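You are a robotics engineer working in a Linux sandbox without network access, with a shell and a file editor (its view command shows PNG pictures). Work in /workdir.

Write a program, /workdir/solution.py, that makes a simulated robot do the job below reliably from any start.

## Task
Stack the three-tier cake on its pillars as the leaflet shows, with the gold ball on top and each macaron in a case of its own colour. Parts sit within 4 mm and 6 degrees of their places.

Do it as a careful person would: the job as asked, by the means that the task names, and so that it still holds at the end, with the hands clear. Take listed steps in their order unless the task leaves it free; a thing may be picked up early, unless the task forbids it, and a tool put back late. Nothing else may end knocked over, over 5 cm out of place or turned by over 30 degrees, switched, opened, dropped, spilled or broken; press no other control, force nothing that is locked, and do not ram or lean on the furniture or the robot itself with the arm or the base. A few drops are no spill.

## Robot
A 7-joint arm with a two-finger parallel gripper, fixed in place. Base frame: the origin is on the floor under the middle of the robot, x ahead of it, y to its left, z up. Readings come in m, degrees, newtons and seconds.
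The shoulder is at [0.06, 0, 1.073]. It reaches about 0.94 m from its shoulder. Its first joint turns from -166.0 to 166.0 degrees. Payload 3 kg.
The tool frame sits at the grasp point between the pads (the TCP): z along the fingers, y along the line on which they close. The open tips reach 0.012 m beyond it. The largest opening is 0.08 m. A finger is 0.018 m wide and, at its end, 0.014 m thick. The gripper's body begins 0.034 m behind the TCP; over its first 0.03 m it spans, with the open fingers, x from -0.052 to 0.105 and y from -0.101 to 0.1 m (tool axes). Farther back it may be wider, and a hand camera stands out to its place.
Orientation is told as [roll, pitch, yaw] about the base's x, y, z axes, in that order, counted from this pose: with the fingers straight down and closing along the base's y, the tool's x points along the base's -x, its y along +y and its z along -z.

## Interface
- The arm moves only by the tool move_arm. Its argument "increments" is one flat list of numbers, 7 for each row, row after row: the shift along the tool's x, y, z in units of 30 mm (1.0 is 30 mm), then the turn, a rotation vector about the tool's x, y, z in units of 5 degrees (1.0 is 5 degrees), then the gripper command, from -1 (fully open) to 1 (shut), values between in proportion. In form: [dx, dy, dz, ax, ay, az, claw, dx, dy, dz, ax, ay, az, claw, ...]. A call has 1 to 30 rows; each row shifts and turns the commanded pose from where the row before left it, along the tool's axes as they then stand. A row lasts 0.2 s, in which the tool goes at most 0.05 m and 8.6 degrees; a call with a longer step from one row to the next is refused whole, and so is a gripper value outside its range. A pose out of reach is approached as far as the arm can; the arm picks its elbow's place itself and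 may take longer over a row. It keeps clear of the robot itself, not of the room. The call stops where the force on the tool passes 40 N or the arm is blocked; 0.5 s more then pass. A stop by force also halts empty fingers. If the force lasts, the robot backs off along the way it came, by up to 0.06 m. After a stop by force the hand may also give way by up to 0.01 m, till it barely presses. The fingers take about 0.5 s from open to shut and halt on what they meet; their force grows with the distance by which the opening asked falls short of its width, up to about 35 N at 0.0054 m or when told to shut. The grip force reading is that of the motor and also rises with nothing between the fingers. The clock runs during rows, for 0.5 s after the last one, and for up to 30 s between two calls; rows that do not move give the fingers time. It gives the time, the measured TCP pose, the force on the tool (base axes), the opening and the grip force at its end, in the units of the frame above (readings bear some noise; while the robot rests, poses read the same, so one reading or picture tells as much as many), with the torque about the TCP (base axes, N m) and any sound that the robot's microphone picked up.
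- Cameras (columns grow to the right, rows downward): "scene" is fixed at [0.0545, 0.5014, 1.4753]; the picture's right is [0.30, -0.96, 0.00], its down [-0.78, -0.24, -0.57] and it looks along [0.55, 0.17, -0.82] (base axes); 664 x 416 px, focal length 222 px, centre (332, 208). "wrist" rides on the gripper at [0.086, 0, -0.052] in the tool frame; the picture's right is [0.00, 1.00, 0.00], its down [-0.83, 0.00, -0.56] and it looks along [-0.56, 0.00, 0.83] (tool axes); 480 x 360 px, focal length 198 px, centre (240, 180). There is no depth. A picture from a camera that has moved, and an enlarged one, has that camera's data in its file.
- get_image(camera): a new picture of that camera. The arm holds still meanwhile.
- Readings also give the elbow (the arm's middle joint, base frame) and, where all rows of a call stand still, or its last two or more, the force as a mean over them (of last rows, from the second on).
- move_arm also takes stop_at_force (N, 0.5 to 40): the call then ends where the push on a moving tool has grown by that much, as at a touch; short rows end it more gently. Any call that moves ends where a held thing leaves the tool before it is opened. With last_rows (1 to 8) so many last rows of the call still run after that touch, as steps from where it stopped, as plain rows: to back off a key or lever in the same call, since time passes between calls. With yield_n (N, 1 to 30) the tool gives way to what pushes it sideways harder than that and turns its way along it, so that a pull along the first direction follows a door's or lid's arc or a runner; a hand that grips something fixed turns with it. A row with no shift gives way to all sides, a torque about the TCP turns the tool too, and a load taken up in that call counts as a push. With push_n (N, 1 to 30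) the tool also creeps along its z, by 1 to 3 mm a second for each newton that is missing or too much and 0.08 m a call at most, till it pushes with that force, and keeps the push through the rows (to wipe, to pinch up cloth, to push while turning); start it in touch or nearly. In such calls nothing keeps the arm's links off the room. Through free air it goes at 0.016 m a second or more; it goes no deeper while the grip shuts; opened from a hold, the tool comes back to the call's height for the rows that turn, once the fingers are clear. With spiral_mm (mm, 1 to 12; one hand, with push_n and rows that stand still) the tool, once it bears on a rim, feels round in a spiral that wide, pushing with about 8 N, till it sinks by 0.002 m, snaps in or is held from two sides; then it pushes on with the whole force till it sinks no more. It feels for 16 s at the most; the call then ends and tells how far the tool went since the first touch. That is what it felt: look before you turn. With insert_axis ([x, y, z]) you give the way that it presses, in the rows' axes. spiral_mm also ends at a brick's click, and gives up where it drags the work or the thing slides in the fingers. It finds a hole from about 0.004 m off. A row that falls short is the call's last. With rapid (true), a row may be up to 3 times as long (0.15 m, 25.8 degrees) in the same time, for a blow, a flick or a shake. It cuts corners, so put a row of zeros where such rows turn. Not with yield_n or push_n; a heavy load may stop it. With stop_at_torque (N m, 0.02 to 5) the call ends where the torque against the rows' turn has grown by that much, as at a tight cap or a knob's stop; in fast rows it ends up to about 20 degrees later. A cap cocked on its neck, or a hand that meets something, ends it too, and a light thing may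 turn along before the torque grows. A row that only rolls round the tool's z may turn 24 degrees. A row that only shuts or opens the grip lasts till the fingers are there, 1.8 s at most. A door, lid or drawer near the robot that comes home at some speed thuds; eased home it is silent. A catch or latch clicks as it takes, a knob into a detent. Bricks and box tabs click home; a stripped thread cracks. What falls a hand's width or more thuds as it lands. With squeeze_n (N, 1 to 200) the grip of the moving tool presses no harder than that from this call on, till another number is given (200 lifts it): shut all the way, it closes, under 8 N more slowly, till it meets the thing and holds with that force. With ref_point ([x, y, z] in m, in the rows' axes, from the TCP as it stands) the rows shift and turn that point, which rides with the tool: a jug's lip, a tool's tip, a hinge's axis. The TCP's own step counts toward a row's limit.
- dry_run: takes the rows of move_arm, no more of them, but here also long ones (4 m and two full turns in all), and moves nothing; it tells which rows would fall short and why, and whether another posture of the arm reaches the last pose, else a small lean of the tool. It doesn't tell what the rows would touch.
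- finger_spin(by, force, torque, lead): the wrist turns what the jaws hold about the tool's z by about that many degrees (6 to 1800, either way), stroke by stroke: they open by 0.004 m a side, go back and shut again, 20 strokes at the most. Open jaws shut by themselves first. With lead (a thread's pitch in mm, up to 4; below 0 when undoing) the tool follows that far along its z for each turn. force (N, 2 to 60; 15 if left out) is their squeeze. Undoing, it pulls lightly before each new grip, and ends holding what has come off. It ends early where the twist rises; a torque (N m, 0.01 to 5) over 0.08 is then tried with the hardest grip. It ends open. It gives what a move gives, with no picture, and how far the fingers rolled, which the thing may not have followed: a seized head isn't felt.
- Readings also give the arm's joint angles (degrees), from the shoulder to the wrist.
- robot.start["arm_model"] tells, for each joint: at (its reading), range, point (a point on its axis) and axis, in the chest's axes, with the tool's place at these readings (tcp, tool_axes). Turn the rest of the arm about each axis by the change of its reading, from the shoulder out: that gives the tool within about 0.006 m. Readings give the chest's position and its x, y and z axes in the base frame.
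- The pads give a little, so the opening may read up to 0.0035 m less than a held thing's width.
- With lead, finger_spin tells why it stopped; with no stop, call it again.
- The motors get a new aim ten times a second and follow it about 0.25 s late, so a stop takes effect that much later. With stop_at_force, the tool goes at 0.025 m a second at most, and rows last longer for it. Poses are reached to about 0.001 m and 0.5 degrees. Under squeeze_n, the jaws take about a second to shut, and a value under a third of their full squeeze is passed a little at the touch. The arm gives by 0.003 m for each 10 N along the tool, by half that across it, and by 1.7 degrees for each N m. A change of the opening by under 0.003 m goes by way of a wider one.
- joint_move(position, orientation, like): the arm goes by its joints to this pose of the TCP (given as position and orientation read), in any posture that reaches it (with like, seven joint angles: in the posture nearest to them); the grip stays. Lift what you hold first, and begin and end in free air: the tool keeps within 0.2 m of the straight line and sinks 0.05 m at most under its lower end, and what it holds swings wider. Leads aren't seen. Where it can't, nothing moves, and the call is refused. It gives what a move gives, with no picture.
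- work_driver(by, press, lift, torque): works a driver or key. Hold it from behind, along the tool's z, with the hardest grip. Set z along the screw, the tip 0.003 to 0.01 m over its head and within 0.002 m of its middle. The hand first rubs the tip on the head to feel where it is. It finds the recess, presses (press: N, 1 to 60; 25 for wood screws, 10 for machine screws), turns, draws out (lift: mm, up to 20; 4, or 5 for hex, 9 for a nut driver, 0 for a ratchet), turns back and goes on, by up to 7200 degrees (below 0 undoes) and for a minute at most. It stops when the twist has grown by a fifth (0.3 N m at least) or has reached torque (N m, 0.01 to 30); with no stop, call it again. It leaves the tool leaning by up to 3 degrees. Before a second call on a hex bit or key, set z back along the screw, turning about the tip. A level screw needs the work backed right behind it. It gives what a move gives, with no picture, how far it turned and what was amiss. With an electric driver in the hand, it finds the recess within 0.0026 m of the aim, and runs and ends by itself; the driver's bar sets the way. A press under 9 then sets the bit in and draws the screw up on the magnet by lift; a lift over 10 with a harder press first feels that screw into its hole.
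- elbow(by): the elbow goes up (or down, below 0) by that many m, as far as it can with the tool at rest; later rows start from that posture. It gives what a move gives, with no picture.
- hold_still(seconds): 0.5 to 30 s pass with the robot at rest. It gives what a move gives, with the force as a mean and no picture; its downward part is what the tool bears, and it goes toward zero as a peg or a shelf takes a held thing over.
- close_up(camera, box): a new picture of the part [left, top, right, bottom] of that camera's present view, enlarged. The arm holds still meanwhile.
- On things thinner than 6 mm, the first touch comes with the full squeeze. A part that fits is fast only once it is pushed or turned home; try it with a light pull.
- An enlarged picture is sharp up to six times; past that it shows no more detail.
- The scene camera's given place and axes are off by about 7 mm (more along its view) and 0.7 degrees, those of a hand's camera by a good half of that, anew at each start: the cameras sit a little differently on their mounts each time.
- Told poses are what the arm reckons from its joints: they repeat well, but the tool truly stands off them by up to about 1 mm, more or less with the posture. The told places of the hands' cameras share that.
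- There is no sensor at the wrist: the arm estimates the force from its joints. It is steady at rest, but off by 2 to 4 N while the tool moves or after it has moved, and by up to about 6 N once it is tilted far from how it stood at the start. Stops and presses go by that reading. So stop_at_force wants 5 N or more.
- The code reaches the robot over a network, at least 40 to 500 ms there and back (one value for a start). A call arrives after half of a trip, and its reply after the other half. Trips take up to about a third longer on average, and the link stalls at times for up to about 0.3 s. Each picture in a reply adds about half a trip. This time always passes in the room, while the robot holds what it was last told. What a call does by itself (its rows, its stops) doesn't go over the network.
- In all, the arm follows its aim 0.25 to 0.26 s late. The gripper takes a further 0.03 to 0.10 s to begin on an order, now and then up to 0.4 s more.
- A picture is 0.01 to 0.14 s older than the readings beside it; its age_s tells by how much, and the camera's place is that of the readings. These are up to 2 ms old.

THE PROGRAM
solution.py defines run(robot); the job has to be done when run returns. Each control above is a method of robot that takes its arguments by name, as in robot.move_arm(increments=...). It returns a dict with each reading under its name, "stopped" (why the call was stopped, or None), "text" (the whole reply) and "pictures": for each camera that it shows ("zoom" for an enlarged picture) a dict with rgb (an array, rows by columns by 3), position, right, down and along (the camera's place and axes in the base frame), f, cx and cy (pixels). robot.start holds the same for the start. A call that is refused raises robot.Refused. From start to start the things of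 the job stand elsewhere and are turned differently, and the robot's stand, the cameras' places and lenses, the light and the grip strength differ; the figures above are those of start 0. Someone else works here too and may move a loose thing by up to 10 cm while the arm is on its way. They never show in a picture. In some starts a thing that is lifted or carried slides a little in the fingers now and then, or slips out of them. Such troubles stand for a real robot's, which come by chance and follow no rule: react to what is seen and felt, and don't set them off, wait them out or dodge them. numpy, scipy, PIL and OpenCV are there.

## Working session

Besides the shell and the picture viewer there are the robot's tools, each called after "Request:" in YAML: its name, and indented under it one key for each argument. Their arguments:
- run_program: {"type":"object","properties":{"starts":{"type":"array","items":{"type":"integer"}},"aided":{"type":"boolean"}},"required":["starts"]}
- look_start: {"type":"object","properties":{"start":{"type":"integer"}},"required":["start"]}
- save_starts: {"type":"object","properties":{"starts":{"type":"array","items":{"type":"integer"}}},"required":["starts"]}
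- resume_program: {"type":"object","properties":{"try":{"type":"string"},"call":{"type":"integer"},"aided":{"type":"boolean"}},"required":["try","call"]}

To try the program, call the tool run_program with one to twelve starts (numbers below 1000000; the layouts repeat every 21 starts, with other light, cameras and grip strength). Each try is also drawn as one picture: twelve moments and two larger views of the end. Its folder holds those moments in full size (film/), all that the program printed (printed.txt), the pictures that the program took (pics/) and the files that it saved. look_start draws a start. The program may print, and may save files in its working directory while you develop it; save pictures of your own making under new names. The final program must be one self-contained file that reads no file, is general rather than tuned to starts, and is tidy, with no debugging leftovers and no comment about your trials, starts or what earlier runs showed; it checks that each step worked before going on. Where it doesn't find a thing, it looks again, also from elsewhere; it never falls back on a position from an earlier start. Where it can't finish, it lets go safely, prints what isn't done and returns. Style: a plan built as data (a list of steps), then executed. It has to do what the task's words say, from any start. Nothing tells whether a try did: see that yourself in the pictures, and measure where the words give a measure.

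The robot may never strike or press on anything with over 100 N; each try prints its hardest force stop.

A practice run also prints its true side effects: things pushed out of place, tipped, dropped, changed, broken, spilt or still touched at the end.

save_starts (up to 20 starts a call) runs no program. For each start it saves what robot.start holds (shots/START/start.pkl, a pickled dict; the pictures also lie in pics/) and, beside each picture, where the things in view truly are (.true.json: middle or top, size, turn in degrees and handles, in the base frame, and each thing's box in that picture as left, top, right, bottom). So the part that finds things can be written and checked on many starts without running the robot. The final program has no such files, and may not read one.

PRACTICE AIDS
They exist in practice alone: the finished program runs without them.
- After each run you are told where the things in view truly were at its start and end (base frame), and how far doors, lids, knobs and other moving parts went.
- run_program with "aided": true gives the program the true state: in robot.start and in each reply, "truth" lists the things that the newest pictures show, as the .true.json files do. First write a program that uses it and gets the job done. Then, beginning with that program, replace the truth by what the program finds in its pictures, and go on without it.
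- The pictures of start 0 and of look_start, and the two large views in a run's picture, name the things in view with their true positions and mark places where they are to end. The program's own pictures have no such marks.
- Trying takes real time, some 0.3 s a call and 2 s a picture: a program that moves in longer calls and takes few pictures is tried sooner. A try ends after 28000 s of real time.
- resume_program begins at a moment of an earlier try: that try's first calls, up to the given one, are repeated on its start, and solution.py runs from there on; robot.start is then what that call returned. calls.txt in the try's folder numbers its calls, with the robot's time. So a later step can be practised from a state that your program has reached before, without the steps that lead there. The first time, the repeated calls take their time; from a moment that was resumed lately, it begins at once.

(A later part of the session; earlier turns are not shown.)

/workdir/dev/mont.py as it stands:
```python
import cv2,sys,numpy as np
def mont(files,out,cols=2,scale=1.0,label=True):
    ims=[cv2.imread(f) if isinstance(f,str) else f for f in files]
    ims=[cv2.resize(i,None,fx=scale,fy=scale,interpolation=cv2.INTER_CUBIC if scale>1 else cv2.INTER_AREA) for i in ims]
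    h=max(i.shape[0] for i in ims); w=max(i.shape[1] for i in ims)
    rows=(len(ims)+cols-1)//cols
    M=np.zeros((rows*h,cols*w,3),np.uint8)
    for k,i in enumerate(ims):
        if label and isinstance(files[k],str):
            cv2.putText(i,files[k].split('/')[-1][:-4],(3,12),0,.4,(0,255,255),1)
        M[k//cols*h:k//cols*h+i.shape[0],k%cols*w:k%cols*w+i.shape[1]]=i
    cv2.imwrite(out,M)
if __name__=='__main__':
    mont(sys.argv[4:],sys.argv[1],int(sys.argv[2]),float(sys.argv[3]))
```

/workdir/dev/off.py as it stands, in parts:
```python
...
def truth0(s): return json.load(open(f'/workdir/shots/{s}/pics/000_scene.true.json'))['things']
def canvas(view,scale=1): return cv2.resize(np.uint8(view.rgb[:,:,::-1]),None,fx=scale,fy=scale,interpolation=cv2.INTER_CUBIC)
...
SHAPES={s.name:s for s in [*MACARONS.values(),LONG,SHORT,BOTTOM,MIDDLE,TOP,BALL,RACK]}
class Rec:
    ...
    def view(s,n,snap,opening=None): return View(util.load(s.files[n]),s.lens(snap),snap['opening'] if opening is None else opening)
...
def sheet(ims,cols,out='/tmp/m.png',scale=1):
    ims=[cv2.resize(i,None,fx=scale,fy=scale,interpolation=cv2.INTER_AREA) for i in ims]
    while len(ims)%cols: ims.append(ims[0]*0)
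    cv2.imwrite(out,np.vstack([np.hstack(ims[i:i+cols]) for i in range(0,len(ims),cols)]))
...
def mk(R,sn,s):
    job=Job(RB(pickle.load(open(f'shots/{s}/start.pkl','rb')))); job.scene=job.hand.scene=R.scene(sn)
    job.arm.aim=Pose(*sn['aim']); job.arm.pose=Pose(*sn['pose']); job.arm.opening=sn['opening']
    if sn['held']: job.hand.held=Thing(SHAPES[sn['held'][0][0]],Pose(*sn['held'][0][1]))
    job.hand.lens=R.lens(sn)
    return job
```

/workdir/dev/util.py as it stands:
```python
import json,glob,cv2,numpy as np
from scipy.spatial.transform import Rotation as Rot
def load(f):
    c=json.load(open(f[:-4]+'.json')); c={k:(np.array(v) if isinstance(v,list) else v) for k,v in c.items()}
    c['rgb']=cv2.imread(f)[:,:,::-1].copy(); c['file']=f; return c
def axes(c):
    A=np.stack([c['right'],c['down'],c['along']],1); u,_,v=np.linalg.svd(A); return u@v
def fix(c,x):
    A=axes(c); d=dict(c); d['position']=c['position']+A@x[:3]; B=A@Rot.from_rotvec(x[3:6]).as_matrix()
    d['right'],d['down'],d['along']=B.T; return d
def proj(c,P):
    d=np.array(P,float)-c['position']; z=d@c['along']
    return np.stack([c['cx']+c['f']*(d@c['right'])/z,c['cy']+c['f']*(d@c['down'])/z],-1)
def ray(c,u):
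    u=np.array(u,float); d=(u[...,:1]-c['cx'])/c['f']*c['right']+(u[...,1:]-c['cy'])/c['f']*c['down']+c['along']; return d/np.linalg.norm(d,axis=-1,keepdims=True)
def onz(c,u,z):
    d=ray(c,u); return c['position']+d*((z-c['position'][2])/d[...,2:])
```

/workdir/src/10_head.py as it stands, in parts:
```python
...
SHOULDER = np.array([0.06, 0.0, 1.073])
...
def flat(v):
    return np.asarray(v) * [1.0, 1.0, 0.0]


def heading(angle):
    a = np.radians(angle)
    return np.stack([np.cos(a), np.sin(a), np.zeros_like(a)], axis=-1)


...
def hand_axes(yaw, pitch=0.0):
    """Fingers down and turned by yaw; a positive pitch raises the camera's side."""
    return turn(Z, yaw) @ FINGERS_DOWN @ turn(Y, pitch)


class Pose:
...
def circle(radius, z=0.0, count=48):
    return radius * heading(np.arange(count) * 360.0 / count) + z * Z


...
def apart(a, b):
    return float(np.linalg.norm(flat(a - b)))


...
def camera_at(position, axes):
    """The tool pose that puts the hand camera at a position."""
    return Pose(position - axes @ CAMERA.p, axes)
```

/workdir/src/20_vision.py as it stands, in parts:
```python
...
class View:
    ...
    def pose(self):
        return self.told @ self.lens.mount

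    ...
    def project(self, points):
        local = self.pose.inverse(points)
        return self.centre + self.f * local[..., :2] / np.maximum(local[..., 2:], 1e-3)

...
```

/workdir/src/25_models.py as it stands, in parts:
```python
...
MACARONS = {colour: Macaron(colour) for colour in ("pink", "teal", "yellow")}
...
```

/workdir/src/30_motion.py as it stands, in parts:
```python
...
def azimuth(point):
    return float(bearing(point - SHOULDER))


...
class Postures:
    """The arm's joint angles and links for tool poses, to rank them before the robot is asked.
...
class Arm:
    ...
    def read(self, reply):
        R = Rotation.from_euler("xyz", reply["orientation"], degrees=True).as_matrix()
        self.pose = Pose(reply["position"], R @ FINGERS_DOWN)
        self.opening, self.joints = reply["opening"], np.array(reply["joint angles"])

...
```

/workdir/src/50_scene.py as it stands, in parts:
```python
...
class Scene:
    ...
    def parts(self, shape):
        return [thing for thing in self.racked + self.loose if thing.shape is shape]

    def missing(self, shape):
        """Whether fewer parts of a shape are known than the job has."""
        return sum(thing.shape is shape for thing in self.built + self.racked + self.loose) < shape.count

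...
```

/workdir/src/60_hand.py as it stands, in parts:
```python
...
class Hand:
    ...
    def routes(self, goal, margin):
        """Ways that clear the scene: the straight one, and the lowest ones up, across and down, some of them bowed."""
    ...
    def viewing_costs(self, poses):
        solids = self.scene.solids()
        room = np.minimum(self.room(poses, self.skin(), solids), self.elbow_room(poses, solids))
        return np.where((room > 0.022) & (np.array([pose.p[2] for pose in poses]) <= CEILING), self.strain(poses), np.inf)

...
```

```bash
cd /workdir; cat src/10_head.py src/15_solids.py src/20_vision.py
```

```text
"""Stacks the three-tier cake in the leaflet's order.

The hand camera is calibrated on the bottom tier's sockets, every part is measured just before it is
gripped and again in the hand, and every placing is felt home and then checked in a picture.
Lengths are in metres, angles in degrees, and a part's origin is the middle of its underside.
"""
import itertools
from contextlib import suppress
from dataclasses import dataclass, replace
from functools import cached_property

import cv2
import numpy as np
from scipy.ndimage import gaussian_filter1d
from scipy.optimize import least_squares
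from scipy.spatial.transform import Rotation

X, Y, Z = np.eye(3)

USUAL_COUNTER_HEIGHT = 0.74
SHOULDER = np.array([0.06, 0.0, 1.073])
FINGER_TIP, FULL_OPENING, CEILING = 0.012, 0.08, 1.13
OVERHANG = 0.045


class Trouble(Exception):
    """An attempt at a step has failed."""


class NoWay(Trouble):
    """The arm can't get to a pose."""


class Slipped(Trouble):
    """The held part has left the fingers."""


# ---------------------------------------------------------------------------------------- geometry

def unit(v):
    return v / np.maximum(np.linalg.norm(v, axis=-1, keepdims=True), 1e-12)


def flat(v):
    return np.asarray(v) * [1.0, 1.0, 0.0]


def heading(angle):
    a = np.radians(angle)
    return np.stack([np.cos(a), np.sin(a), np.zeros_like(a)], axis=-1)


def bearing(v):
    return np.degrees(np.arctan2(v[..., 1], v[..., 0]))


def wrap(angle, period=360.0):
    return (angle + period / 2) % period - period / 2


def turn(axis, angle=1.0):
    return Rotation.from_rotvec(np.radians(angle) * np.asarray(axis, float)).as_matrix()


def turn_vector(R):
    return np.degrees(Rotation.from_matrix(R).as_rotvec())


def angle_between(a, b):
    return float(np.degrees(np.arccos(np.clip(unit(a) @ unit(b), -1.0, 1.0))))


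def swing(a, b):
    """The smallest rotation that takes direction a to direction b."""
    return turn(unit(np.cross(a, b)), angle_between(a, b))


def pointing(axis):
    """Axes with z along a direction and y level."""
    return turn(Z, bearing(axis)) @ turn(Y, angle_between(axis, Z))


FINGERS_DOWN = np.diag([-1.0, 1.0, -1.0])


def hand_axes(yaw, pitch=0.0):
    """Fingers down and turned by yaw; a positive pitch raises the camera's side."""
    return turn(Z, yaw) @ FINGERS_DOWN @ turn(Y, pitch)


class Pose:
    def __init__(self, p=(0.0, 0.0, 0.0), R=np.eye(3)):
        self.p, self.R = np.array(p, float), np.array(R, float)

    def __matmul__(self, other):
        return Pose(self.p + self.R @ other.p, self.R @ other.R)

    def __call__(self, points):
        return np.asarray(points) @ self.R.T + self.p

    @property
    def inverse(self):
        return Pose(-self.R.T @ self.p, self.R.T)

    @property
    def axis(self):
        return self.R[:, 2]

    @property
    def yaw(self):
        return float(bearing(swing(self.axis, Z) @ self.R[:, 0]))

    @property
    def lean(self):
        return angle_between(self.axis, Z)

    @property
    def unspun(self):
        """The same axis, with y level."""
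        return Pose(self.p, pointing(self.axis))

    def shifted(self, shift):
        return Pose(self.p + shift, self.R)

    def turned(self, R, pivot):
        return Pose(pivot + R @ (self.p - pivot), R @ self.R)

    def toward(self, other, share):
        return Pose(self.p + share * (other.p - self.p), self.R @ turn(turn_vector(self.R.T @ other.R), share))

    def gap(self, other):
        """Distance and angle to another pose."""
        return float(np.linalg.norm(other.p - self.p)), float(np.linalg.norm(turn_vector(self.R.T @ other.R)))


def upright(p, yaw=0.0):
    return Pose(p, turn(Z, yaw))


def spin(yaw):
    return upright(np.zeros(3), yaw)


def circle(radius, z=0.0, count=48):
    return radius * heading(np.arange(count) * 360.0 / count) + z * Z


def span(reach, step):
    return np.arange(-np.floor(reach / step), np.floor(reach / step) + 1) * step


def directions(count):
    """Directions spread evenly over the sphere, from straight up to straight down."""
    z = np.linspace(1, -1, count)[:, None]
    return np.sqrt(1 - z ** 2) * heading(137.508 * np.arange(count)) + z * Z


def apart(a, b):
    return float(np.linalg.norm(flat(a - b)))


def cheapest(costs, count):
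    """The numbers of the lowest costs that are finite."""
    return [k for k in np.argsort(costs)[:count] if np.isfinite(costs[k])]


CAMERA = Pose([0.086, 0.0, -0.052], np.array([[0, 1, 0], [-0.8274, 0, -0.5616], [-0.5616, 0, 0.8274]]).T)


def camera_at(position, axes):
    """The tool pose that puts the hand camera at a position."""
    return Pose(position - axes @ CAMERA.p, axes)


# ------------------------------------------------------------------------------------------ solids

def signed_distance(beyond):
    return np.sqrt(np.square(np.maximum(beyond, 0)).sum(axis=0)) + np.minimum(np.max(beyond, axis=0), 0)


class Drum:
    """A cylinder round a pose's upright, with rounded edges."""

    def __init__(self, pose, radius, bottom, top, rounding=0.0):
        self.centre, self.axis, self.rounding = pose((bottom + top) / 2 * Z), pose.axis, rounding
        self.radius, self.half = radius - rounding, (top - bottom) / 2 - rounding
        self.size = np.hypot(radius, (top - bottom) / 2)

    def distance(self, points):
        d = points - self.centre
        along = d @ self.axis
        out = np.sqrt(np.maximum(np.einsum("...k,...k", d, d) - along ** 2, 0))
        return signed_distance(np.array([out - self.radius, np.abs(along) - self.half])) - self.rounding


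class Block:
    def __init__(self, pose, low, high):
        self.centre, self.axes = pose(np.add(low, high) / 2), pose.R
        self.half = np.subtract(high, low) / 2
        self.size, self.corners = np.linalg.norm(self.half), pose(list(itertools.product(*zip(low, high))))

    def distance(self, points):
        return signed_distance(np.moveaxis(np.abs((points - self.centre) @ self.axes) - self.half, -1, 0))


def clearance(points, solids, enough=0.06):
    """The least distance from the solids of each set of points (the last two axes), up to enough."""
    sets = points.reshape(-1, *points.shape[-2:])
    least = np.full(len(sets), enough)
    low, high = sets.min(axis=1), sets.max(axis=1)
    for solid in solids:
        near = np.linalg.norm(solid.centre - np.clip(solid.centre, low, high), axis=1) < solid.size + enough
        if near.any():
            least[near] = np.minimum(least[near], solid.distance(sets[near]).min(axis=1))
    return least.reshape(points.shape[:-2])


def hidden(points, eye, solids, margin=-0.0007):
    """Whether the line of sight to each point comes nearer than the margin to a solid."""
    shares = np.linspace(0.0, 0.95, 40) ** 1.6
    return clearance(points[:, None] + shares[:, None] * (eye - points)[:, None], solids, 0.01) < margin


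def box_skin(xs, ys, zs, spacing):
    axes = [np.linspace(lo, hi, max(2, int(np.ceil((hi - lo) / spacing)) + 1)) for lo, hi in (xs, ys, zs)]
    grid = np.array(list(itertools.product(*axes)))
    return grid[((grid == grid.min(axis=0)) | (grid == grid.max(axis=0))).any(axis=1)]


HAND_SKIN = np.vstack([
    box_skin((-0.019, 0.019), (-0.1, 0.1), (-0.046, -0.034), 0.0125),
    box_skin((-0.031, 0.031), (-0.103, 0.103), (-0.12, -0.075), 0.035),
    box_skin((-0.024, 0.024), (-0.102, 0.102), (-0.075, -0.06), 0.03),
    box_skin((-0.053, -0.028), (-0.016, 0.016), (-0.085, -0.044), 0.016),
    box_skin((0.072, 0.11), (-0.016, 0.016), (-0.083, -0.046), 0.019),
    box_skin((0.03, 0.072), (-0.006, 0.006), (-0.095, -0.07), 0.02),
    box_skin((-0.045, 0.045), (-0.1, 0.1), (-0.17, -0.12), 0.05),
])
FINGER_PROFILE = [(0.012, 0.0, 0.014), (0.003, 0.0, 0.014), (-0.006, 0.0, 0.014),
                  (-0.015, 0.011, 0.021), (-0.024, 0.01, 0.026), (-0.034, 0.01, 0.026)]


def finger_skin(opening):
    return np.array([(x, side * (opening / 2 + y), z) for z, inner, outer in FINGER_PROFILE
                     for y in (inner, outer) for x in (-0.009, 0.0, 0.009) for side in (-1, 1)])


def finger_solids(pose, opening):
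    return [Block(pose @ spin(side), (-0.009, opening / 2, -0.034), (0.009, opening / 2 + 0.02, FINGER_TIP))
            for side in (0, 180)]

# ------------------------------------------------------------------------------------------ vision

TINTS = {"pink": (-19.0, 0.12, 19.0), "teal": (182.0, 0.22, 22.0), "yellow": (48.0, 0.24, 13.0),
         "gold": (44.0, 0.24, 24.0), "blue": (232.0, 0.3, 30.0), "wood": (32.0, 0.11, 14.0)}
UNSEEN = 0.2


def slid_image(image, offset, border=cv2.BORDER_CONSTANT):
    """Gives each pixel the value found at an offset from it."""
    shift = np.float32([[1, 0, -offset[0]], [0, 1, -offset[1]]])
    return cv2.warpAffine(np.float32(image), shift, image.shape[1::-1], borderMode=border)


class Lens:
    """What is known of a camera beyond its told data: how it sits, and the counter's colour in it."""

    def __init__(self, white):
        self.mount, self.white = Pose(), np.array(white, np.float32)


class View:
    def __init__(self, picture, lens, opening=None):
        left, _, right = np.linalg.svd(np.column_stack([picture[k] for k in ("right", "down", "along")]))
        self.told, self.lens, self.opening = Pose(picture["position"], left @ right), lens, opening
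        self.f, self.centre = picture["f"], np.array([picture["cx"], picture["cy"]]) - 0.5
        self.rgb = np.asarray(picture["rgb"], np.float32)
        self.size = np.array(self.rgb.shape[1::-1])
        self.channels = {}

    @property
    def pose(self):
        return self.told @ self.lens.mount

    @property
    def tool(self):
        return self.told @ CAMERA.inverse

    def project(self, points):
        local = self.pose.inverse(points)
        return self.centre + self.f * local[..., :2] / np.maximum(local[..., 2:], 1e-3)

    def ray(self, pixels):
        xy = (np.asarray(pixels) - self.centre) / self.f
        return unit(np.concatenate([xy, np.ones_like(xy[..., :1])], axis=-1) @ self.pose.R.T)

    def pixel_size(self, point):
        return max(float(self.pose.inverse(point)[2]), 0.01) / self.f

    def channel(self, name):
        if name not in self.channels:
            self.channels[name] = self.work_out(name).astype(np.float32)
        return self.channels[name]

    def work_out(self, name):
        if name == "free":
            return self.clear_of_hand()
        if name[0] == "pattern":
            return self.pattern(name[1])
        colour = self.rgb / self.lens.white
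        r, g, b = np.moveaxis(colour / (colour.sum(axis=2, keepdims=True) + 0.15), 2, 0)
        if name == "light":
            return np.log(colour.mean(axis=2) + 0.12)
        if name == "warm":
            return (colour[..., 0] - colour[..., 2]) / 2
        if name == "colour":
            return np.dstack([self.channel("light"), 3 * (r - g), 3 * (g - b)])
        u, v = r - (g + b) / 2, 0.866 * (g - b)
        if name == "white":
            return np.clip(4 * self.channel("light") + 0.4, 0, 1) * np.exp(-(np.hypot(u, v) / 0.08) ** 4)
        hue, fullness, spread = TINTS[name]
        off = wrap(np.degrees(np.arctan2(v, u)) - hue) / spread
        share = np.hypot(u, v) / fullness
        return np.minimum(share, 1.0) * np.exp(-off ** 4 - (share / 2.8) ** 8)

    def pattern(self, blur):
        """The picture's detail at one scale, with the lighting evened out."""
        def smooth(image, sigma):
            free = self.channel("free")
            return cv2.GaussianBlur(image * free[..., None], (0, 0), sigma) / (cv2.GaussianBlur(free, (0, 0), sigma)[..., None] + 1e-3)

        detail = smooth(self.channel("colour"), blur) - smooth(self.channel("colour"), 4 * blur)
        return detail / np.sqrt(smooth(detail ** 2, 6 * blur) + np.square([0.03, 0.012, 0.012]))

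    def standing_out(self, width, slim):
        """How much bars or patches of a width in pixels differ from what lies on both sides of them."""
        colour, contrasts = cv2.GaussianBlur(self.channel("colour"), (0, 0), width / 7), []
        for way in circle(0.8 * width, 0.0, 16)[:8]:
            a, b = (colour - slid_image(colour, side * way, cv2.BORDER_REPLICATE) for side in (-1, 1))
            contrasts.append(np.sqrt(np.maximum(np.sum(a * b, axis=2), 0)))
        return np.tanh(np.sort(contrasts, axis=0)[-1 if slim else 2] / 0.25)

    def clear_of_hand(self):
        mask = np.ones(self.rgb.shape[:2], np.uint8)
        if self.opening is not None:
            pieces = [[(x, side * (self.opening / 2 + y), z) for x in (-0.011, 0.011) for z, inner, outer in pair
                       for y in (inner + 0.0005, outer + 0.0015)]
                      for pair in zip(FINGER_PROFILE, FINGER_PROFILE[1:]) for side in (-1, 1)]
            pieces.append(list(itertools.product((-0.02, 0.021), (-0.1, 0.1), (-0.033, -0.06))))
            for piece in pieces:
                cv2.fillConvexPoly(mask, cv2.convexHull(np.int32(self.project(self.tool(piece)))), 0)
        return mask

    def sample(self, name, pixels, border=cv2.BORDER_REPLICATE):
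        grid = np.float32(pixels).reshape(len(pixels), -1, 2)
        values = cv2.remap(self.channel(name), grid, None, cv2.INTER_LINEAR, borderMode=border)
        return values.reshape(pixels.shape[:-1] + values.shape[2:])

    def shows(self, pixels):
        return self.sample("free", pixels, cv2.BORDER_CONSTANT) > 0.99


class Map:
    """A level grid on which pictures are laid out as seen from straight above."""

    def __init__(self, centre, half, step):
        self.step = step
        ticks = np.arange(-half, half + step / 2, step)
        self.points = np.dstack([*np.meshgrid(ticks, ticks), np.zeros((len(ticks),) * 2)]) + centre

    def draw(self, view, channel):
        """A channel of a view, and where the view shows the grid at all."""
        pixels = view.project(self.points)
        return view.sample(channel, pixels), view.shows(pixels).astype(np.float32)

    def ring(self, inner, outer):
        """A kernel that averages over a ring."""
        reach = int(outer / self.step) + 2
        r = np.hypot(*np.mgrid[-reach:reach + 1, -reach:reach + 1]) * self.step
        kernel = np.clip(np.minimum(r - inner if inner else 1.0, outer - r) / self.step + 0.5, 0, 1)
        return np.float32(kernel / kernel.sum())

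    def mean(self, image, inner, outer):
        return cv2.filter2D(np.float32(image), -1, self.ring(inner, outer), borderType=cv2.BORDER_CONSTANT)

    def bar(self, image, yaw, length, width):
        """Averages over a rectangle."""
        ticks = span(np.hypot(length, width) / 2 + self.step, self.step)
        along, across, _ = np.moveaxis(np.abs(np.dstack(np.meshgrid(ticks, ticks, [0.0])) @ turn(Z, yaw)), 2, 0)
        kernel = np.clip(np.minimum(length / 2 - along, width / 2 - across) / self.step + 0.5, 0, 1)
        return cv2.filter2D(np.float32(image), -1, np.float32(kernel / kernel.sum()), borderType=cv2.BORDER_CONSTANT)

    def peaks(self, scores, least, spacing, most):
        """The best places in a stack of scores, each with the number of its layer."""
        score, found = np.max(scores, axis=0), []
        while len(found) < most and score.max() > least:
            row, column = np.unravel_index(score.argmax(), score.shape)
            found.append((self.points[row, column], int(np.argmax([layer[row, column] for layer in scores]))))
            cv2.circle(score, (int(column), int(row)), int(spacing / self.step), -1.0, -1)
        return found


@dataclass
class Edge:
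    """Points of a model's edge in one view; the channel falls along the normals, or is colour and just changes."""
    view: View
    points: np.ndarray
    normals: np.ndarray
    channel: str

    def where(self, keep):
        return Edge(self.view, self.points[keep], self.normals[keep], self.channel)


def revolved(profile, count=60):
    return np.vstack([circle(radius, z, count) for radius, z in profile])


def outline_edge(view, pose, body, channel, count=90):
    """The outline of a convex body."""
    pixels = view.project(pose(body))
    order = cv2.convexHull(np.float32(pixels), returnPoints=False)[:, 0]
    order = np.append(order, order[0])
    sides = np.diff(pixels[order], axis=0)
    marks = np.concatenate([[0.0], np.cumsum(np.linalg.norm(sides, axis=1))])
    places = (np.arange(count) + 0.5) / count * marks[-1]
    points = np.column_stack([np.interp(places, marks, body[order, k]) for k in range(3)])
    return Edge(view, points, unit(sides[np.searchsorted(marks, places) - 1][:, ::-1] * [1, -1]), channel)


def circle_edge(view, pose, centre, radius, channel, falls=1, count=48):
    """A circle round a model's upright; the channel falls outward (1) or inward (-1)."""
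    out = circle(1.0, 0.0, count)
    points = centre + radius * out
    pixels = view.project(pose(points))
    normals = unit((view.project(pose(points + 1e-4 * np.cross(Z, out))) - pixels)[:, ::-1] * [1, -1])
    sign = np.sign(np.sum(normals * (view.project(pose(points + 1e-4 * out)) - pixels), axis=1))
    return Edge(view, points, falls * sign[:, None] * normals, channel)


def step_across(edge, pixels, gap):
    """How strongly the picture changes across an edge, for any number of placings of it."""
    before, after = (edge.view.sample(edge.channel, pixels + side * gap * edge.normals) for side in (-1, 1))
    return np.linalg.norm(before - after, axis=-1) if edge.channel == "colour" else before - after


def trace(edge, pose, reach):
    """Looks across an edge for where the picture has it: the pixels found and their weights."""
    view, size = edge.view, edge.view.pixel_size(pose(edge.points).mean(axis=0))
    pixels = view.project(pose(edge.points))
    span = max(reach / size, 2.5)
    ticks = np.arange(-int(2 * span) - 6, int(2 * span) + 7) / 2
    lines = pixels[:, None] + ticks[:, None] * edge.normals[:, None]
    along = (edge.normals[:, ::-1] * [1, -1])[:, None]
    profile = sum(view.sample(edge.channel, lines + k * along) for k in (-2, -1, 0, 1, 2)) / 5
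    slope = -2 * gaussian_filter1d(profile, 2.4, axis=1, order=1, mode="nearest")
    slope = np.linalg.norm(slope, axis=2) if edge.channel == "colour" else slope
    peaked = (slope >= np.roll(slope, 1, axis=1)) & (slope >= np.roll(slope, -1, axis=1)) & (np.abs(ticks) <= span)
    worth = np.sqrt(np.maximum(slope, 0)) * np.exp(-0.5 * (ticks / span) ** 2) * peaked
    best, rows = np.clip(worth.argmax(axis=1), 1, len(ticks) - 2), np.arange(len(pixels))
    a, b, c = (slope[rows, best + k] for k in (-1, 0, 1))
    offsets = ticks[best] + np.clip(0.25 * (a - c) / np.minimum(a - 2 * b + c, -1e-9), -0.25, 0.25)
    found = pixels + offsets[:, None] * edge.normals
    weights = np.clip((b - 0.004) / 0.03, 0, 1) * (worth.max(axis=1) > 0) * view.shows(found)
    return found, weights, size


def misses(pose, traces):
    """Weighted distances, in millimetres, between a model's edges and those traced."""
    return np.concatenate([1e3 * size * np.sqrt(weights)
                           * np.sum((edge.view.project(pose(edge.points)) - found) * edge.normals, axis=1)
                           for edge, (found, weights, size) in traces])


class Gauge:
    """Measures a shape's pose in some views, leaving out what the given solids or the shape itself hide.

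    Changes of pose are shifts (mm) and turns (degrees) along a frame's axes, about a pivot on the shape.
    """

    def __init__(self, shape, views, solids=(), frame=np.eye(3), pivot=None):
        self.shape, self.views, self.solids, self.frame = shape, views, list(solids), frame
        self.pivot = shape.middle if pivot is None else pivot

    def changed(self, pose, change):
        return pose.turned(turn(self.frame @ change[3:]), pose(self.pivot)).shifted(self.frame @ change[:3] / 1e3)

    def edges(self, pose):
        solids, edges = self.solids + self.shape.solids(pose), []
        for edge in (edge for view in self.views for edge in self.shape.edges(view, pose) if len(edge.points)):
            points = pose(edge.points)
            edges.append(edge.where(edge.view.shows(edge.view.project(points)) & ~hidden(points, edge.view.pose.p, solids)))
        return [edge for edge in edges if len(edge.points)]

    def contrast(self, pose, gap=0.0015):
        return sum(np.tanh(step_across(edge, edge.view.project(pose(edge.points)),
                                       max(gap / edge.view.pixel_size(pose.p), 1.0)) / 0.35).sum() for edge in self.edges(pose))

    def placings(self, pose, points, changes):
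        """Where points of the shape come to lie after each of many changes."""
        turns = Rotation.from_rotvec(np.radians(changes[:, 3:] @ self.frame.T)).as_matrix()
        pivot = pose(self.pivot)
        return (pose(points) - pivot) @ turns.transpose(0, 2, 1) + (pivot + changes[:, :3] @ self.frame.T / 1e3)[:, None]

    def best(self, guess, changes, gap):
        """The change at which the edges meet the most contrast."""
        score = np.zeros(len(changes))
        for edge in self.edges(guess):
            edge = edge.where(slice(None, None, 2))
            pixels = edge.view.project(self.placings(guess, edge.points, changes))
            steps = step_across(edge, pixels, max(gap / edge.view.pixel_size(guess(self.shape.middle)), 1.0))
            score += np.sum(np.tanh(steps / 0.35) * edge.view.shows(pixels), axis=1)
        return changes[score.argmax()]

    def search(self, guess, ranges, gap):
        return self.best(guess, np.array(list(itertools.product(*ranges)), float), gap)

    def hunt(self, guess, spread, gaps=(0.003, 0.002, 0.0012), trials=2000):
        """The pose near a guess that ever finer random trials lead to."""
        for k, gap in enumerate(gaps):
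            changes = np.vstack([np.zeros(6), np.random.default_rng(k).normal(size=(trials, 6)) * spread / 2 ** k])
            guess = self.changed(guess, self.best(guess, changes, gap))
        return guess

    def fit(self, guess, spread, reaches=(0.003, 0.0015, 0.0008), start=np.zeros(6)):
        """The pose that fits best and the share of its edges found; spread is the doubt in the guess."""
        spread, change = np.array(spread, float), np.array(start, float)
        free = spread > 0

        def pose_of(values):
            change[free] = values
            return self.changed(guess, change)

        pose = pose_of(change[free])
        for reach in reaches:
            traces = [(edge, trace(edge, pose, reach)) for edge in self.edges(pose)]
            if sum(len(edge.points) for edge, _ in traces) < 20:
                return pose, 0.0
            near = 1e3 * max(0.25 * reach, 0.5 * min(size for _, (_, _, size) in traces))

            def residuals(values):
                d = misses(pose_of(values), traces) / near
                return np.concatenate([0.6 * np.sign(d) * np.sqrt(np.log1p(d * d)), values / spread[free]])

            pose = pose_of(least_squares(residuals, change[free], max_nfev=12).x)
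        met = [(weights > 0.15) & (np.abs(misses(pose, [(edge, (found, 1.0, size))])) < max(1e3 * size, 0.7))
               for edge, (found, weights, size) in traces]
        return pose, float(np.concatenate(met).mean())


class Portrait:
    """A tier's marbling and rim in a view in which its pose is known; later views are measured against it."""

    def __init__(self, view, tier, pose):
        points, normals = tier.surface
        facing = np.sum(normals * unit(pose.inverse(view.pose.p) - points), axis=1) > 0.25
        points = points[facing & view.shows(view.project(pose(points)))]
        self.points = points[~hidden(pose(points), view.pose.p, tier.solids(pose))]
        self.view, self.pixels = view, view.project(pose(self.points))

    def fit(self, gauge, guess):
        """The pose at which the gauge's view is most like the portrait, and the likeness."""
        view, changes = gauge.views[0], np.array(list(itertools.product(*gauge.shape.slides)), float)
        pixels = view.project(gauge.placings(guess, self.points[::11], changes))
        seen = (view.sample(("pattern", 6), pixels) * view.shows(pixels)[..., None]).reshape(len(changes), -1)
        score = unit(seen) @ self.view.sample(("pattern", 6), self.pixels[::11]).ravel()
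        starts = [guess] + [gauge.changed(guess, change) for change in changes[np.argsort(-score)[:3]]]
        return max((self.refine(gauge, pose) for pose in starts), key=lambda found: found[1])

    def refine(self, gauge, pose):
        view = gauge.views[0]
        for blur in (5.0, 2.5, 1.3):
            shown = view.shows(view.project(pose(self.points)))
            if shown.mean() < 0.4:
                return pose, 0.0
            wanted = self.view.sample(("pattern", blur), self.pixels[shown]).ravel()

            def seen(changes):
                pixels = view.project(gauge.placings(pose, self.points[shown], changes))
                return view.sample(("pattern", blur), pixels).reshape(len(changes), -1)

            def slopes(change):
                return (seen(change + 0.05 * blur * np.eye(6)) - seen(change - 0.05 * blur * np.eye(6))).T / (0.1 * blur)

            change = least_squares(lambda v: seen(v[None])[0] - wanted, np.zeros(6), slopes, loss="soft_l1", f_scale=0.5, max_nfev=9).x
            pose, likeness = gauge.changed(pose, change), float(unit(seen(change[None])[0]) @ unit(wanted))
        return pose, likeness
```

```bash
cd /workdir; cut -c1-230 runs/021_start3/log.txt | tail -45
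```

```text
[145 p40] lower True off [-0.   0.1  0.9] hand [417.5 416.4 772.9] r 0.55 q [ 53. -39.  37. -49.] lean 22 (0.0)
[150 p40] let_go [0.419, 0.415, 0.764] t0 (0.0)
[155 p42] inspect 0.96 off seat [ 0.4 -0.2 -0.4] err [ 0.6  0.2 -0.8] tilt 0.2/0 (0.2)
[155 p42] == yellow macaron into case 4 0
[159 p44] remeasure yellow macaron True [1.0, 1.0] err [1.4 0.4 0.7] tilt 19.4/20 (0.0)
[159 p44] choose_grips 6 [785.6  57.4 766.3] r 0.73 q [  3.   8.  55. -60.] lean 8 (0.0)
[163 p45] remeasure yellow macaron True [1.0, 1.0] err [ 0.7  0.7 -0.6] tilt 19.9/20 (0.1)
[170 p46] measure_held [1.0, 1.0] open 39.7 g11.4 in hand [2.4 0.1 9.6] axis [-21.4  -0.6] err [-0.2  0.5 -0.7] tilt 21.4/20 (0.1)
[174 p47] measure_held [1.0, 1.0] open 39.7 g11.2 in hand [ 2.7  0.1 10.3] axis [-21.4  -0.7] err [ 0.   0.1 -0.3] tilt 0.2/1 (0.1)
[175 p48] track 0.92 moved [ 0.1  0.4 -1. ] -0.0 (0.0)
[178 p48]    stopped: stopped in row 8: the force on the tool changed by as much as was asked; the commanded pose now lies on the ro [0.4, -0.7, 0.5]
[178 p48] lower True off [ 0.4 -0.   0.5] hand [388.5 302.1 773.9] r 0.45 q [ 38. -81.   9. 102.] lean 21 (0.0)
[183 p48] let_go [0.39, 0.302, 0.764] t1 (0.0)
[188 p50] inspect 1.0 off seat [0.9 1.  0.7] err [0.1 1.  0.3] tilt 1.3/1 (0.2)
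[188 p50] == pink macaron into case 5 0
[193 p52] remeasure pink macaron True [1.0, 1.0] err [ 331.7 -457.3  -11.3] tilt 1.4/0 (0.0)
[193 p52] choose_grips 6 [864.  -10.8 762.6] r 0.80 q [   1.  -21.   39. -119.] lean 19 (0.1)
[197 p53] remeasure pink macaron True [1.0, 1.0] err [ 331.6 -457.3  -11.7] tilt 1.1/0 (0.1)
[203 p53]    stopped: stopped in row 3: the held thing left the tool; the commanded pose is now the measured one [1.0, 0.1, -0.5]
[203 p53] TROUBLE Slipped it slipped from the fingers
[206 p53] == pink macaron into case 5 1
[206 p53] travel TROUBLE NoWay there is no clear way to the next pose
[206 p53] locate TROUBLE NoWay there is no clear way to the next pose
[206 p53] TROUBLE NoWay there is no clear way to the next pose
[209 p53] == pink macaron into case 5 2
[209 p53] travel TROUBLE NoWay there is no clear way to the next pose
[209 p53] locate TROUBLE NoWay there is no clear way to the next pose
[209 p53] TROUBLE NoWay there is no clear way to the next pose
[212 p53] == pink macaron into case 5 3
[212 p53] travel TROUBLE NoWay there is no clear way to the next pose
[212 p53] locate TROUBLE NoWay there is no clear way to the next pose
[212 p53] TROUBLE NoWay there is no clear way to the next pose
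[215 p53] == pink macaron into case 5 4
[215 p53] travel TROUBLE NoWay there is no clear way to the next pose
[215 p53] locate TROUBLE NoWay there is no clear way to the next pose
[215 p53] TROUBLE NoWay there is no clear way to the next pose
[218 p53] == pink macaron into case 5 5
[218 p53] travel TROUBLE NoWay there is no clear way to the next pose
[218 p53] locate TROUBLE NoWay there is no clear way to the next pose
[218 p53] TROUBLE NoWay there is no clear way to the next pose
[221 p53] == pink macaron into case 5 6
[221 p53] travel TROUBLE NoWay there is no clear way to the next pose
[221 p53] locate TROUBLE NoWay there is no clear way to the next pose
[221 p53] TROUBLE NoWay there is no clear way to the next pose
[226 p53] end real 414 cpu 31
```

```bash
cd /workdir; cat > /tmp/a.py <<'E'
exec(open('/workdir/dev/off.py').read())
R=Rec('runs/021_start3')
its=[i for i in R.items if i['name']=='travel' and 'trouble' in i]
for it in its[:2]:
    sn=it['before']; job=mk(R,sn,3); h=job.hand
    print('aim',sn['aim'][0]*1e3,Postures([h.arm.aim]).angles, len(it['args']))
    for a in it['args']:
        g=Pose(*a[1]); print(' goal',g.p*1e3,Postures([g]).angles[0])
        for m in (0.02,0.008):
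            for path in h.routes(g,m):
                P=Postures(path); print('   ',m,len(path),P.bent,P.angles[:,3].min(),P.angles[0,3],np.isfinite(P.strain).all())
E
python3 /tmp/a.py 2>&1 | head -50; sed -n 200,212p runs/021_start3/calls.txt | cut -c1-200
```

```text
aim [863. -10. 839.] [[   1.   56.    0.   70.  -23.   41. -118.]] 0
aim [863. -10. 899.] [[   2.   51.    0.   71.  -21.   46. -120.]] 0
200 286.8 s move_arm
201 288.2 s move_arm
202 289.9 s move_arm
203 291.0 s move_arm
204 292.1 s move_arm
205 294.3 s move_arm
206 295.6 s move_arm
207 296.4 s move_arm
208 298.7 s move_arm
209 299.6 s move_arm
210 300.5 s move_arm
211 302.7 s move_arm
212 303.6 s move_arm
```

```bash
cd /workdir; cat > /tmp/a.py <<'E'
exec(open('/workdir/dev/off.py').read())
R=Rec('runs/021_start3')
its=[i for i in R.items if i['name']=='locate' and 'trouble' in i]
it=its[0]
sn=it['before']; job=mk(R,sn,3); h=job.hand; sc=job.scene
print([ (t.shape.name,t.middle*1e3) for t in sc.loose], sc.missing(MACARONS['pink']))
print([f.corners*1e3 for f in sc.fixtures])
here=flat(h.arm.pose.p)+sc.counter*Z
for off in 0.12*heading(azimuth(here)+np.array([60,180,300])+40):
    point=here+off; height=.42
    direction, radius = azimuth(point), np.clip(apart(point, SHOULDER), 0.3, 0.62)
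    choices = np.array(list(itertools.product((0.0, -0.04, -0.08, -0.13, 0.05), (0.0, -0.04, 0.04), (0, -30, 30))))
    poses = [camera_at(flat(SHOULDER) + (radius + out) * heading(direction) + (sc.counter + height + up) * Z, hand_axes(direction + side, 18)) for out, up, side in choices]
    print(direction,radius,poses[0].p*1e3,h.viewing_costs(poses))
for th in sc.parts(MACARONS['pink']):
    print(th.middle, apart(th.middle,SHOULDER))
print([ (i['name'],i.get('trouble')) for i in R.items[-8:]])
E
python3 /tmp/a.py 2>&1 | head -70
```

```text
[('middle tier', array([351., 564., 772.])), ('top tier', array([202., 452., 768.])), ('teal macaron', array([659.,  -2., 754.])), ('yellow macaron', array([615., 192., 751.])), ('yellow macaron', array([633., 237., 751.])), ('yellow macaron', array([774., 373., 753.])), ('pink macaron', array([ 95., 936., 752.]))] False
[array([[ 528.,  828.,  680.],
       [ 451.,  758.,  740.],
       [ 650.,  938.,  966.],
       [ 573.,  868., 1026.],
       [ 810.,  516.,  680.],
       [ 733.,  447.,  740.],
       [ 932.,  627.,  966.],
       [ 855.,  557., 1026.]])]
7.899939593374447 0.62 [ 739.   94. 1084.] [ 0.  0.  0.  0.  0.  0. inf  0.  0.  0.  0.  0.  0.  0.  0.  0.  0.  0.  0.  0.  0.  0.  0.  0.  0.  0.  0.  0.  0.  0.  0.  0.  0.  0.  0.  0. inf inf inf inf inf inf
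 inf inf inf]
-6.897321885451707 0.62 [ 741.  -82. 1084.] [ 0.  0.  0.  0.  0.  0. inf  0.  0.  0.  0.  0.  0.  0.  0.  0.  0.  0.  0.  0.  0.  0.  0.  0.  0.  0.  0.  0.  0.  0.  0.  0.  0.  0.  0.  0. inf inf inf inf inf inf
 inf inf inf]
-3.2681356699680144 0.62 [ 745.  -39. 1084.] [ 0.  0.  0.  0.  0.  0. inf  0.  0.  0.  0.  0.  0.  0.  0.  0.  0.  0.  0.  0.  0.  0.  0.  0.  0.  0.  0.  0.  0.  0.  0.  0.  0.  0.  0.  0. inf inf inf inf inf inf
 inf inf inf]
[0. 1. 1.] 0.9364868338776164
[('travel', 'there is no clear way to the next pose'), ('locate', 'there is no clear way to the next pose'), ('travel', 'there is no clear way to the next pose'), ('locate', 'there is no clear way to the next pose'), ('travel', 'there is no clear way to the next pose'), ('locate', 'there is no clear way to the next pose'), ('travel', 'there is no clear way to the next pose'), ('locate', 'there is no clear way to the next pose')]
```

```bash
cd /workdir; cat > /tmp/a.py <<'E'
exec(open('/workdir/dev/off.py').read())
R=Rec('runs/021_start3')
it=[i for i in R.items if i['name']=='survey'][0]; sn=it['after']
print([(n,p[0]*1e3) for n,p in sn['loose']])
print([(t['name'],t['centre']) for t in truth0(3)] if glob.glob('shots/3') else '')
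ims=[]
for n in range(sn['pic']-4,sn['pic']+1):
    v=R.view(n,sn); im=canvas(v)
    for nm,p in sn['loose']:
        u=v.project(Pose(*p)(SHAPES[nm].middle)); cv2.circle(im,tuple(np.int32(u)),14,(0,0,255),1); cv2.putText(im,nm[:4],tuple(np.int32(u)+12),0,.4,(0,0,255))
    ims.append(im)
sheet(ims,3)
E
python3 /tmp/a.py 2>&1 | head -70
```

```text
[('teal macaron', array([599., 127., 740.])), ('yellow macaron', array([718.,  35., 742.])), ('pink macaron', array([736., -73., 741.])), ('teal macaron', array([663.,  -5., 739.])), ('yellow macaron', array([785.,  55., 739.])), ('pink macaron', array([865., -10., 741.])), ('middle tier', array([351., 564., 738.])), ('top tier', array([202., 452., 738.])), ('yellow macaron', array([775., 373., 741.])), ('pink macaron', array([ 95., 936., 740.]))]
[('middle tier', [0.351, 0.565, 0.774]), ('top tier', [0.202, 0.453, 0.77]), ('long pillar', [0.755, 0.245, 0.801]), ('long pillar', [0.789, 0.214, 0.801]), ('long pillar', [0.822, 0.183, 0.801]), ('long pillar', [0.856, 0.152, 0.801]), ('short pillar', [0.718, 0.206, 0.792]), ('short pillar', [0.752, 0.175, 0.792]), ('short pillar', [0.786, 0.143, 0.792]), ('short pillar', [0.819, 0.112, 0.792]), ('chocolate ball', [0.776, 0.393, 0.751]), ('teal macaron', [0.595, 0.13, 0.757]), ('yellow macaron', [0.782, 0.056, 0.756]), ('pink macaron', [0.734, -0.074, 0.752]), ('teal macaron', [0.659, -0.002, 0.757]), ('yellow macaron', [0.713, 0.038, 0.757])]
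```

View /tmp/m.png

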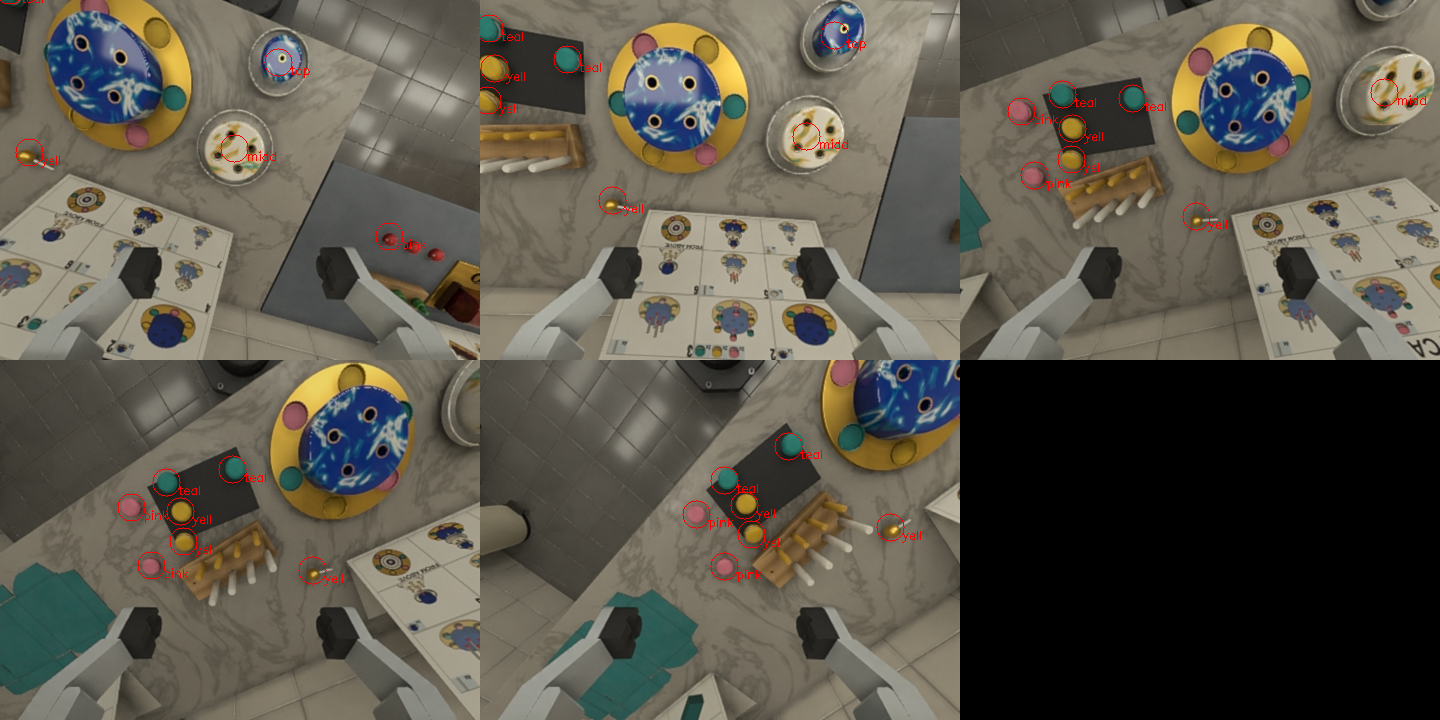

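```bash
cd /workdir; grep -n "== middle" runs/021_start4/log.txt | head -1; awk '/== middle/{f=1} f' runs/021_start4/log.txt | grep -v "stopped: stopped in row .*changed by as much" | cut -c1-190 | awk 'NR<=75'
```

```text
108:[376 p95] == middle tier onto the long pillars 0
[376 p95] == middle tier onto the long pillars 0
[380 p97] remeasure middle tier True [0.91, 0.91] err [2.1 0.6 0.4] tilt 0.2/0 dyaw -0.0 (0.2)
[380 p97] choose_grips 0  (0.0)
[380 p97] plan_slide from [-341.6  275.6   -0.5] yaw -1 to None (0.0)
[380 p97] plan_slide from [-341.6  275.6   -0.5] yaw -1 to [-296.6   45.     0. ] yaw 6 grip -125 (1.9)
[384 p99] remeasure top tier True [0.99, 0.99] err [ 1.3  0.7 -0.1] tilt 0.2/0 dyaw -38.0 (0.1)
[391 p101] find_feet [1.0, 0.99] err [ 1.3  0.7 -0.1] tilt 0.2/0 dyaw -1.2 (1.2)
[391 p101] choose_grips 6 [ 45.5 606.8 768.6] r 0.61 q [  96.  -28.   49. -133.] lean 23 (0.0)
[395 p102] remeasure top tier True [0.98, 0.93] err [1.  0.7 0.3] tilt 0.2/0 dyaw -1.2 (0.2)
[400 p103] reach_for 0.79 (0.4)
[404 p103] grasp [ 45.  606.9 770.1] r 0.61 q [  96.  -28.   49. -133.] lean 23 real q [95.9, 41.8, -0.2, 103.5, -28.1, 48.2, -133.4] open 5.9 (0.4)
[407 p104] measure_held [0.79, 0.69] open 5.9 g13.2 in hand [-1.8 56.6 16.6] axis [-1.5 13.7] err [ 1.6  0.1 -0.5] tilt 9.3/9 dyaw -1.2 (1.4)
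[410 p104]    stopped: stopped in row 9: the held thing left the tool; the commanded pose is now the measured one [0.1, 0.1, 0.6]
[410 p104] travel TROUBLE Slipped it slipped from the fingers
[410 p104] put_down TROUBLE Slipped it slipped from the fingers
[410 p104] TROUBLE Slipped it slipped from the fingers
[412 p104]     ['heard: thud, thud, thud, thud']
[414 p104] == middle tier onto the long pillars 1
[419 p106] remeasure middle tier True [0.9, 0.9] err [1.7 0.2 0.2] tilt 0.1/0 dyaw -0.2 (0.3)
[419 p106] choose_grips 0  (0.0)
[419 p106] plan_slide from [-341.4  275.2   -0.7] yaw -1 to [-386.4   45.     0. ] yaw 6 grip -125 (1.6)
[423 p107] remeasure middle tier True [0.87, 0.88] err [1.7 0.1 0.7] tilt 0.2/0 dyaw -0.2 (0.4)
[428 p108] reach_for 0.87 (0.5)
[432 p108] grasp [169.5 678.  773.1] r 0.69 q [  83.  -34.   37. -170.] lean 20 real q [81.3, 47.3, 2.3, 94.9, -36.2, 37.5, -168.3] open 5.9 (0.5)
[434 p109] measure_held [0.87, 0.84] open 5.6 g13.1 in hand [ 0.1 78.3 27.8] axis [ 0.  20.3] err [1.6 0.5 0.4] tilt 0.2/0 dyaw -0.4 (1.2)
[436 p110] measure_held [0.84, 0.86] open 5.6 g12.5 in hand [-0.2 78.4 28.4] axis [-0.1 20.4] err [1.2 0.2 0.2] tilt 0.2/0 dyaw -0.7 (0.9)
[445 p110] let_go [0.056, 0.562, 0.774] t0 (0.0)
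[445 p110] slide off [ 0.1  0.4 -0.8] -0.0 (2.7)
[449 p112] remeasure middle tier True [0.89, 0.89] err [1.2 0.5 0.3] tilt 0.1/0 dyaw -0.5 (0.2)
[449 p112] choose_grips 2 [-13.  534.9 762. ] r 0.54 q [ 121.  -81.   93. -108.] lean 90 (0.0)
[453 p113] remeasure middle tier True [0.86, 0.83] err [1.2 0.5 0.2] tilt 0.2/0 dyaw -0.5 (0.2)
[458 p114] reach_for 0.6 (0.4)
[460 p114] grasp [-13.1 535.  763. ] r 0.54 q [ 121.  -81.   93. -108.] lean 90 real q [121.6, 55.2, -1.1, 106.8, -80.7, 92.1, -107.8] open 14.1 (0.4)
[463 p115] measure_held [0.6, 0.7] open 14.1 g34.0 in hand [-2.4 13.2 77. ] axis [ 1.4 88.1] err [ 3.3 -1.6  2.1] tilt 1.9/0 dyaw -2.7 (1.2)
[469 p116] measure_held [0.7, 0.62] open 14.1 g33.7 in hand [-4.7 13.3 75.2] axis [ 1.3 88.3] err [4.7 2.4 2.9] tilt 0.3/2 dyaw -3.8 (0.7)
[470 p117] track 0.65 moved [-0.3 -0.1 -0.3] 0.2 (0.1)
[473 p117] lower False off [-0.2 -0.1 13.4] hand [451.7 330.1 881.5] r 0.51 q [ 16.  87.  91. -69.] lean 90 (0.0)
[475 p118] measure_held [0.65, 0.59] open 14.1 g33.9 in hand [-4.4 12.4 72.6] axis [ 0.3 89.1] err [ 5.2 -0.4  0.8] tilt 1.5/2 dyaw -5.8 (0.8)
[476 p119] track 0.64 moved [-0.4 -0.4 -0.3] 0.2 (0.1)
[479 p119] lower False off [-0.   0.7 16.4] hand [450.6 333.1 885.1] r 0.51 q [ 16.  87.  91. -69.] lean 90 (0.0)
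[481 p120] measure_held [0.64, 0.57] open 14.1 g33.7 in hand [-5.  12.1 75.8] axis [-0.  88.5] err [4.2 3.2 0.8] tilt 0.6/2 dyaw -4.2 (0.8)
[482 p121] track 0.63 moved [-0.2 -0.3 -0.2] 0.3 (0.2)
[485 p121] lower False off [-0.3 -0.  12.6] hand [453.9 330.1 882.6] r 0.51 q [ 16.  87.  90. -69.] lean 89 (0.0)
[487 p122] measure_held [0.63, 0.6] open 14.1 g34.4 in hand [ -5.1  16.3 113.6] axis [ 2.4 87.6] err [-8.2 38.   4.7] tilt 3.3/2 dyaw 12.3 (0.8)
[488 p123] track 0.62 moved [-0.2 -0.2 -0.4] 0.3 (0.2)
[491 p123] lower True off [ 1.5 -0.1  3.5] hand [432.6 287.3 866.9] r 0.47 q [ 12. 100.  89. -78.] lean 90 (0.0)
[503 p126] inspect TROUBLE Trouble it doesn't sit right
[503 p126] TROUBLE Trouble it doesn't sit right
[506 p126] == middle tier onto the long pillars 2
[518 p130] strays middle tier near [-10.  200.4   0. ] [] truth [(array([ 19.1, 167.8, 139.1]), 0)]
[527 p133] strays middle tier near [ -8.4 150.    0. ] [] truth [(array([ 19.1, 167.8, 139.1]), 0)]
[536 p136] strays middle tier near [ -8.4 420.    0. ] [] truth [(array([ 19.1, 167.8, 139.1]), 0)]
[545 p139] strays middle tier near [-308.4  150.     0. ] [] truth [(array([ 19.1, 167.8, 139.1]), 0)]
[555 p142] strays middle tier near [291.6 150.    0. ] [] truth [(array([ 19.1, 167.8, 139.1]), 0)]
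[565 p145] strays middle tier near [-308.4  420.     0. ] [] truth [(array([ 19.1, 167.8, 139.1]), 0)]
[574 p148] strays middle tier near [291.6 420.    0. ] [] truth [(array([ 19.1, 167.8, 139.1]), 0)]
[584 p151] strays middle tier near [591.6 150.    0. ] [] truth [(array([ 19.1, 167.8, 139.1]), 0)]
[584 p151] locate TROUBLE Trouble no middle tier is in sight
[584 p151] TROUBLE Trouble no middle tier is in sight
[588 p151] == middle tier onto the long pillars 3
[597 p154] strays middle tier near [511.6 122.5   0. ] [] truth [(array([ 19.1, 167.8, 139.1]), 0)]
[606 p157] strays middle tier near [591.6 150.    0. ] [] truth [(array([ 19.1, 167.8, 139.1]), 0)]
[615 p160] strays middle tier near [291.6 150.    0. ] [] truth [(array([ 19.1, 167.8, 139.1]), 0)]
[624 p163] strays middle tier near [291.6 420.    0. ] [] truth [(array([ 19.1, 167.8, 139.1]), 0)]
[634 p166] strays middle tier near [ -8.4 150.    0. ] [] truth [(array([ 19.1, 167.8, 139.1]), 0)]
[643 p169] strays middle tier near [ -8.4 420.    0. ] [] truth [(array([ 19.1, 167.8, 139.1]), 0)]
[652 p172] strays middle tier near [-308.4  150.     0. ] [] truth [(array([ 19.1, 167.8, 139.1]), 0)]
[661 p175] strays middle tier near [-308.4  420.     0. ] [] truth [(array([ 19.1, 167.8, 139.1]), 0)]
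[661 p175] locate TROUBLE Trouble no middle tier is in sight
[661 p175] TROUBLE Trouble no middle tier is in sight
[664 p175] == middle tier onto the long pillars 4
[673 p178] strays middle tier near [-321.4  247.     0. ] [] truth [(array([ 19.1, 167.8, 139.1]), 0)]
[682 p181] strays middle tier near [-308.4  150.     0. ] [] truth [(array([ 19.1, 167.8, 139.1]), 0)]
[691 p184] strays middle tier near [-308.4  420.     0. ] [] truth [(array([ 19.1, 167.8, 139.1]), 0)]
[700 p187] strays middle tier near [ -8.4 150.    0. ] [] truth [(array([ 19.1, 167.8, 139.1]), 0)]
```

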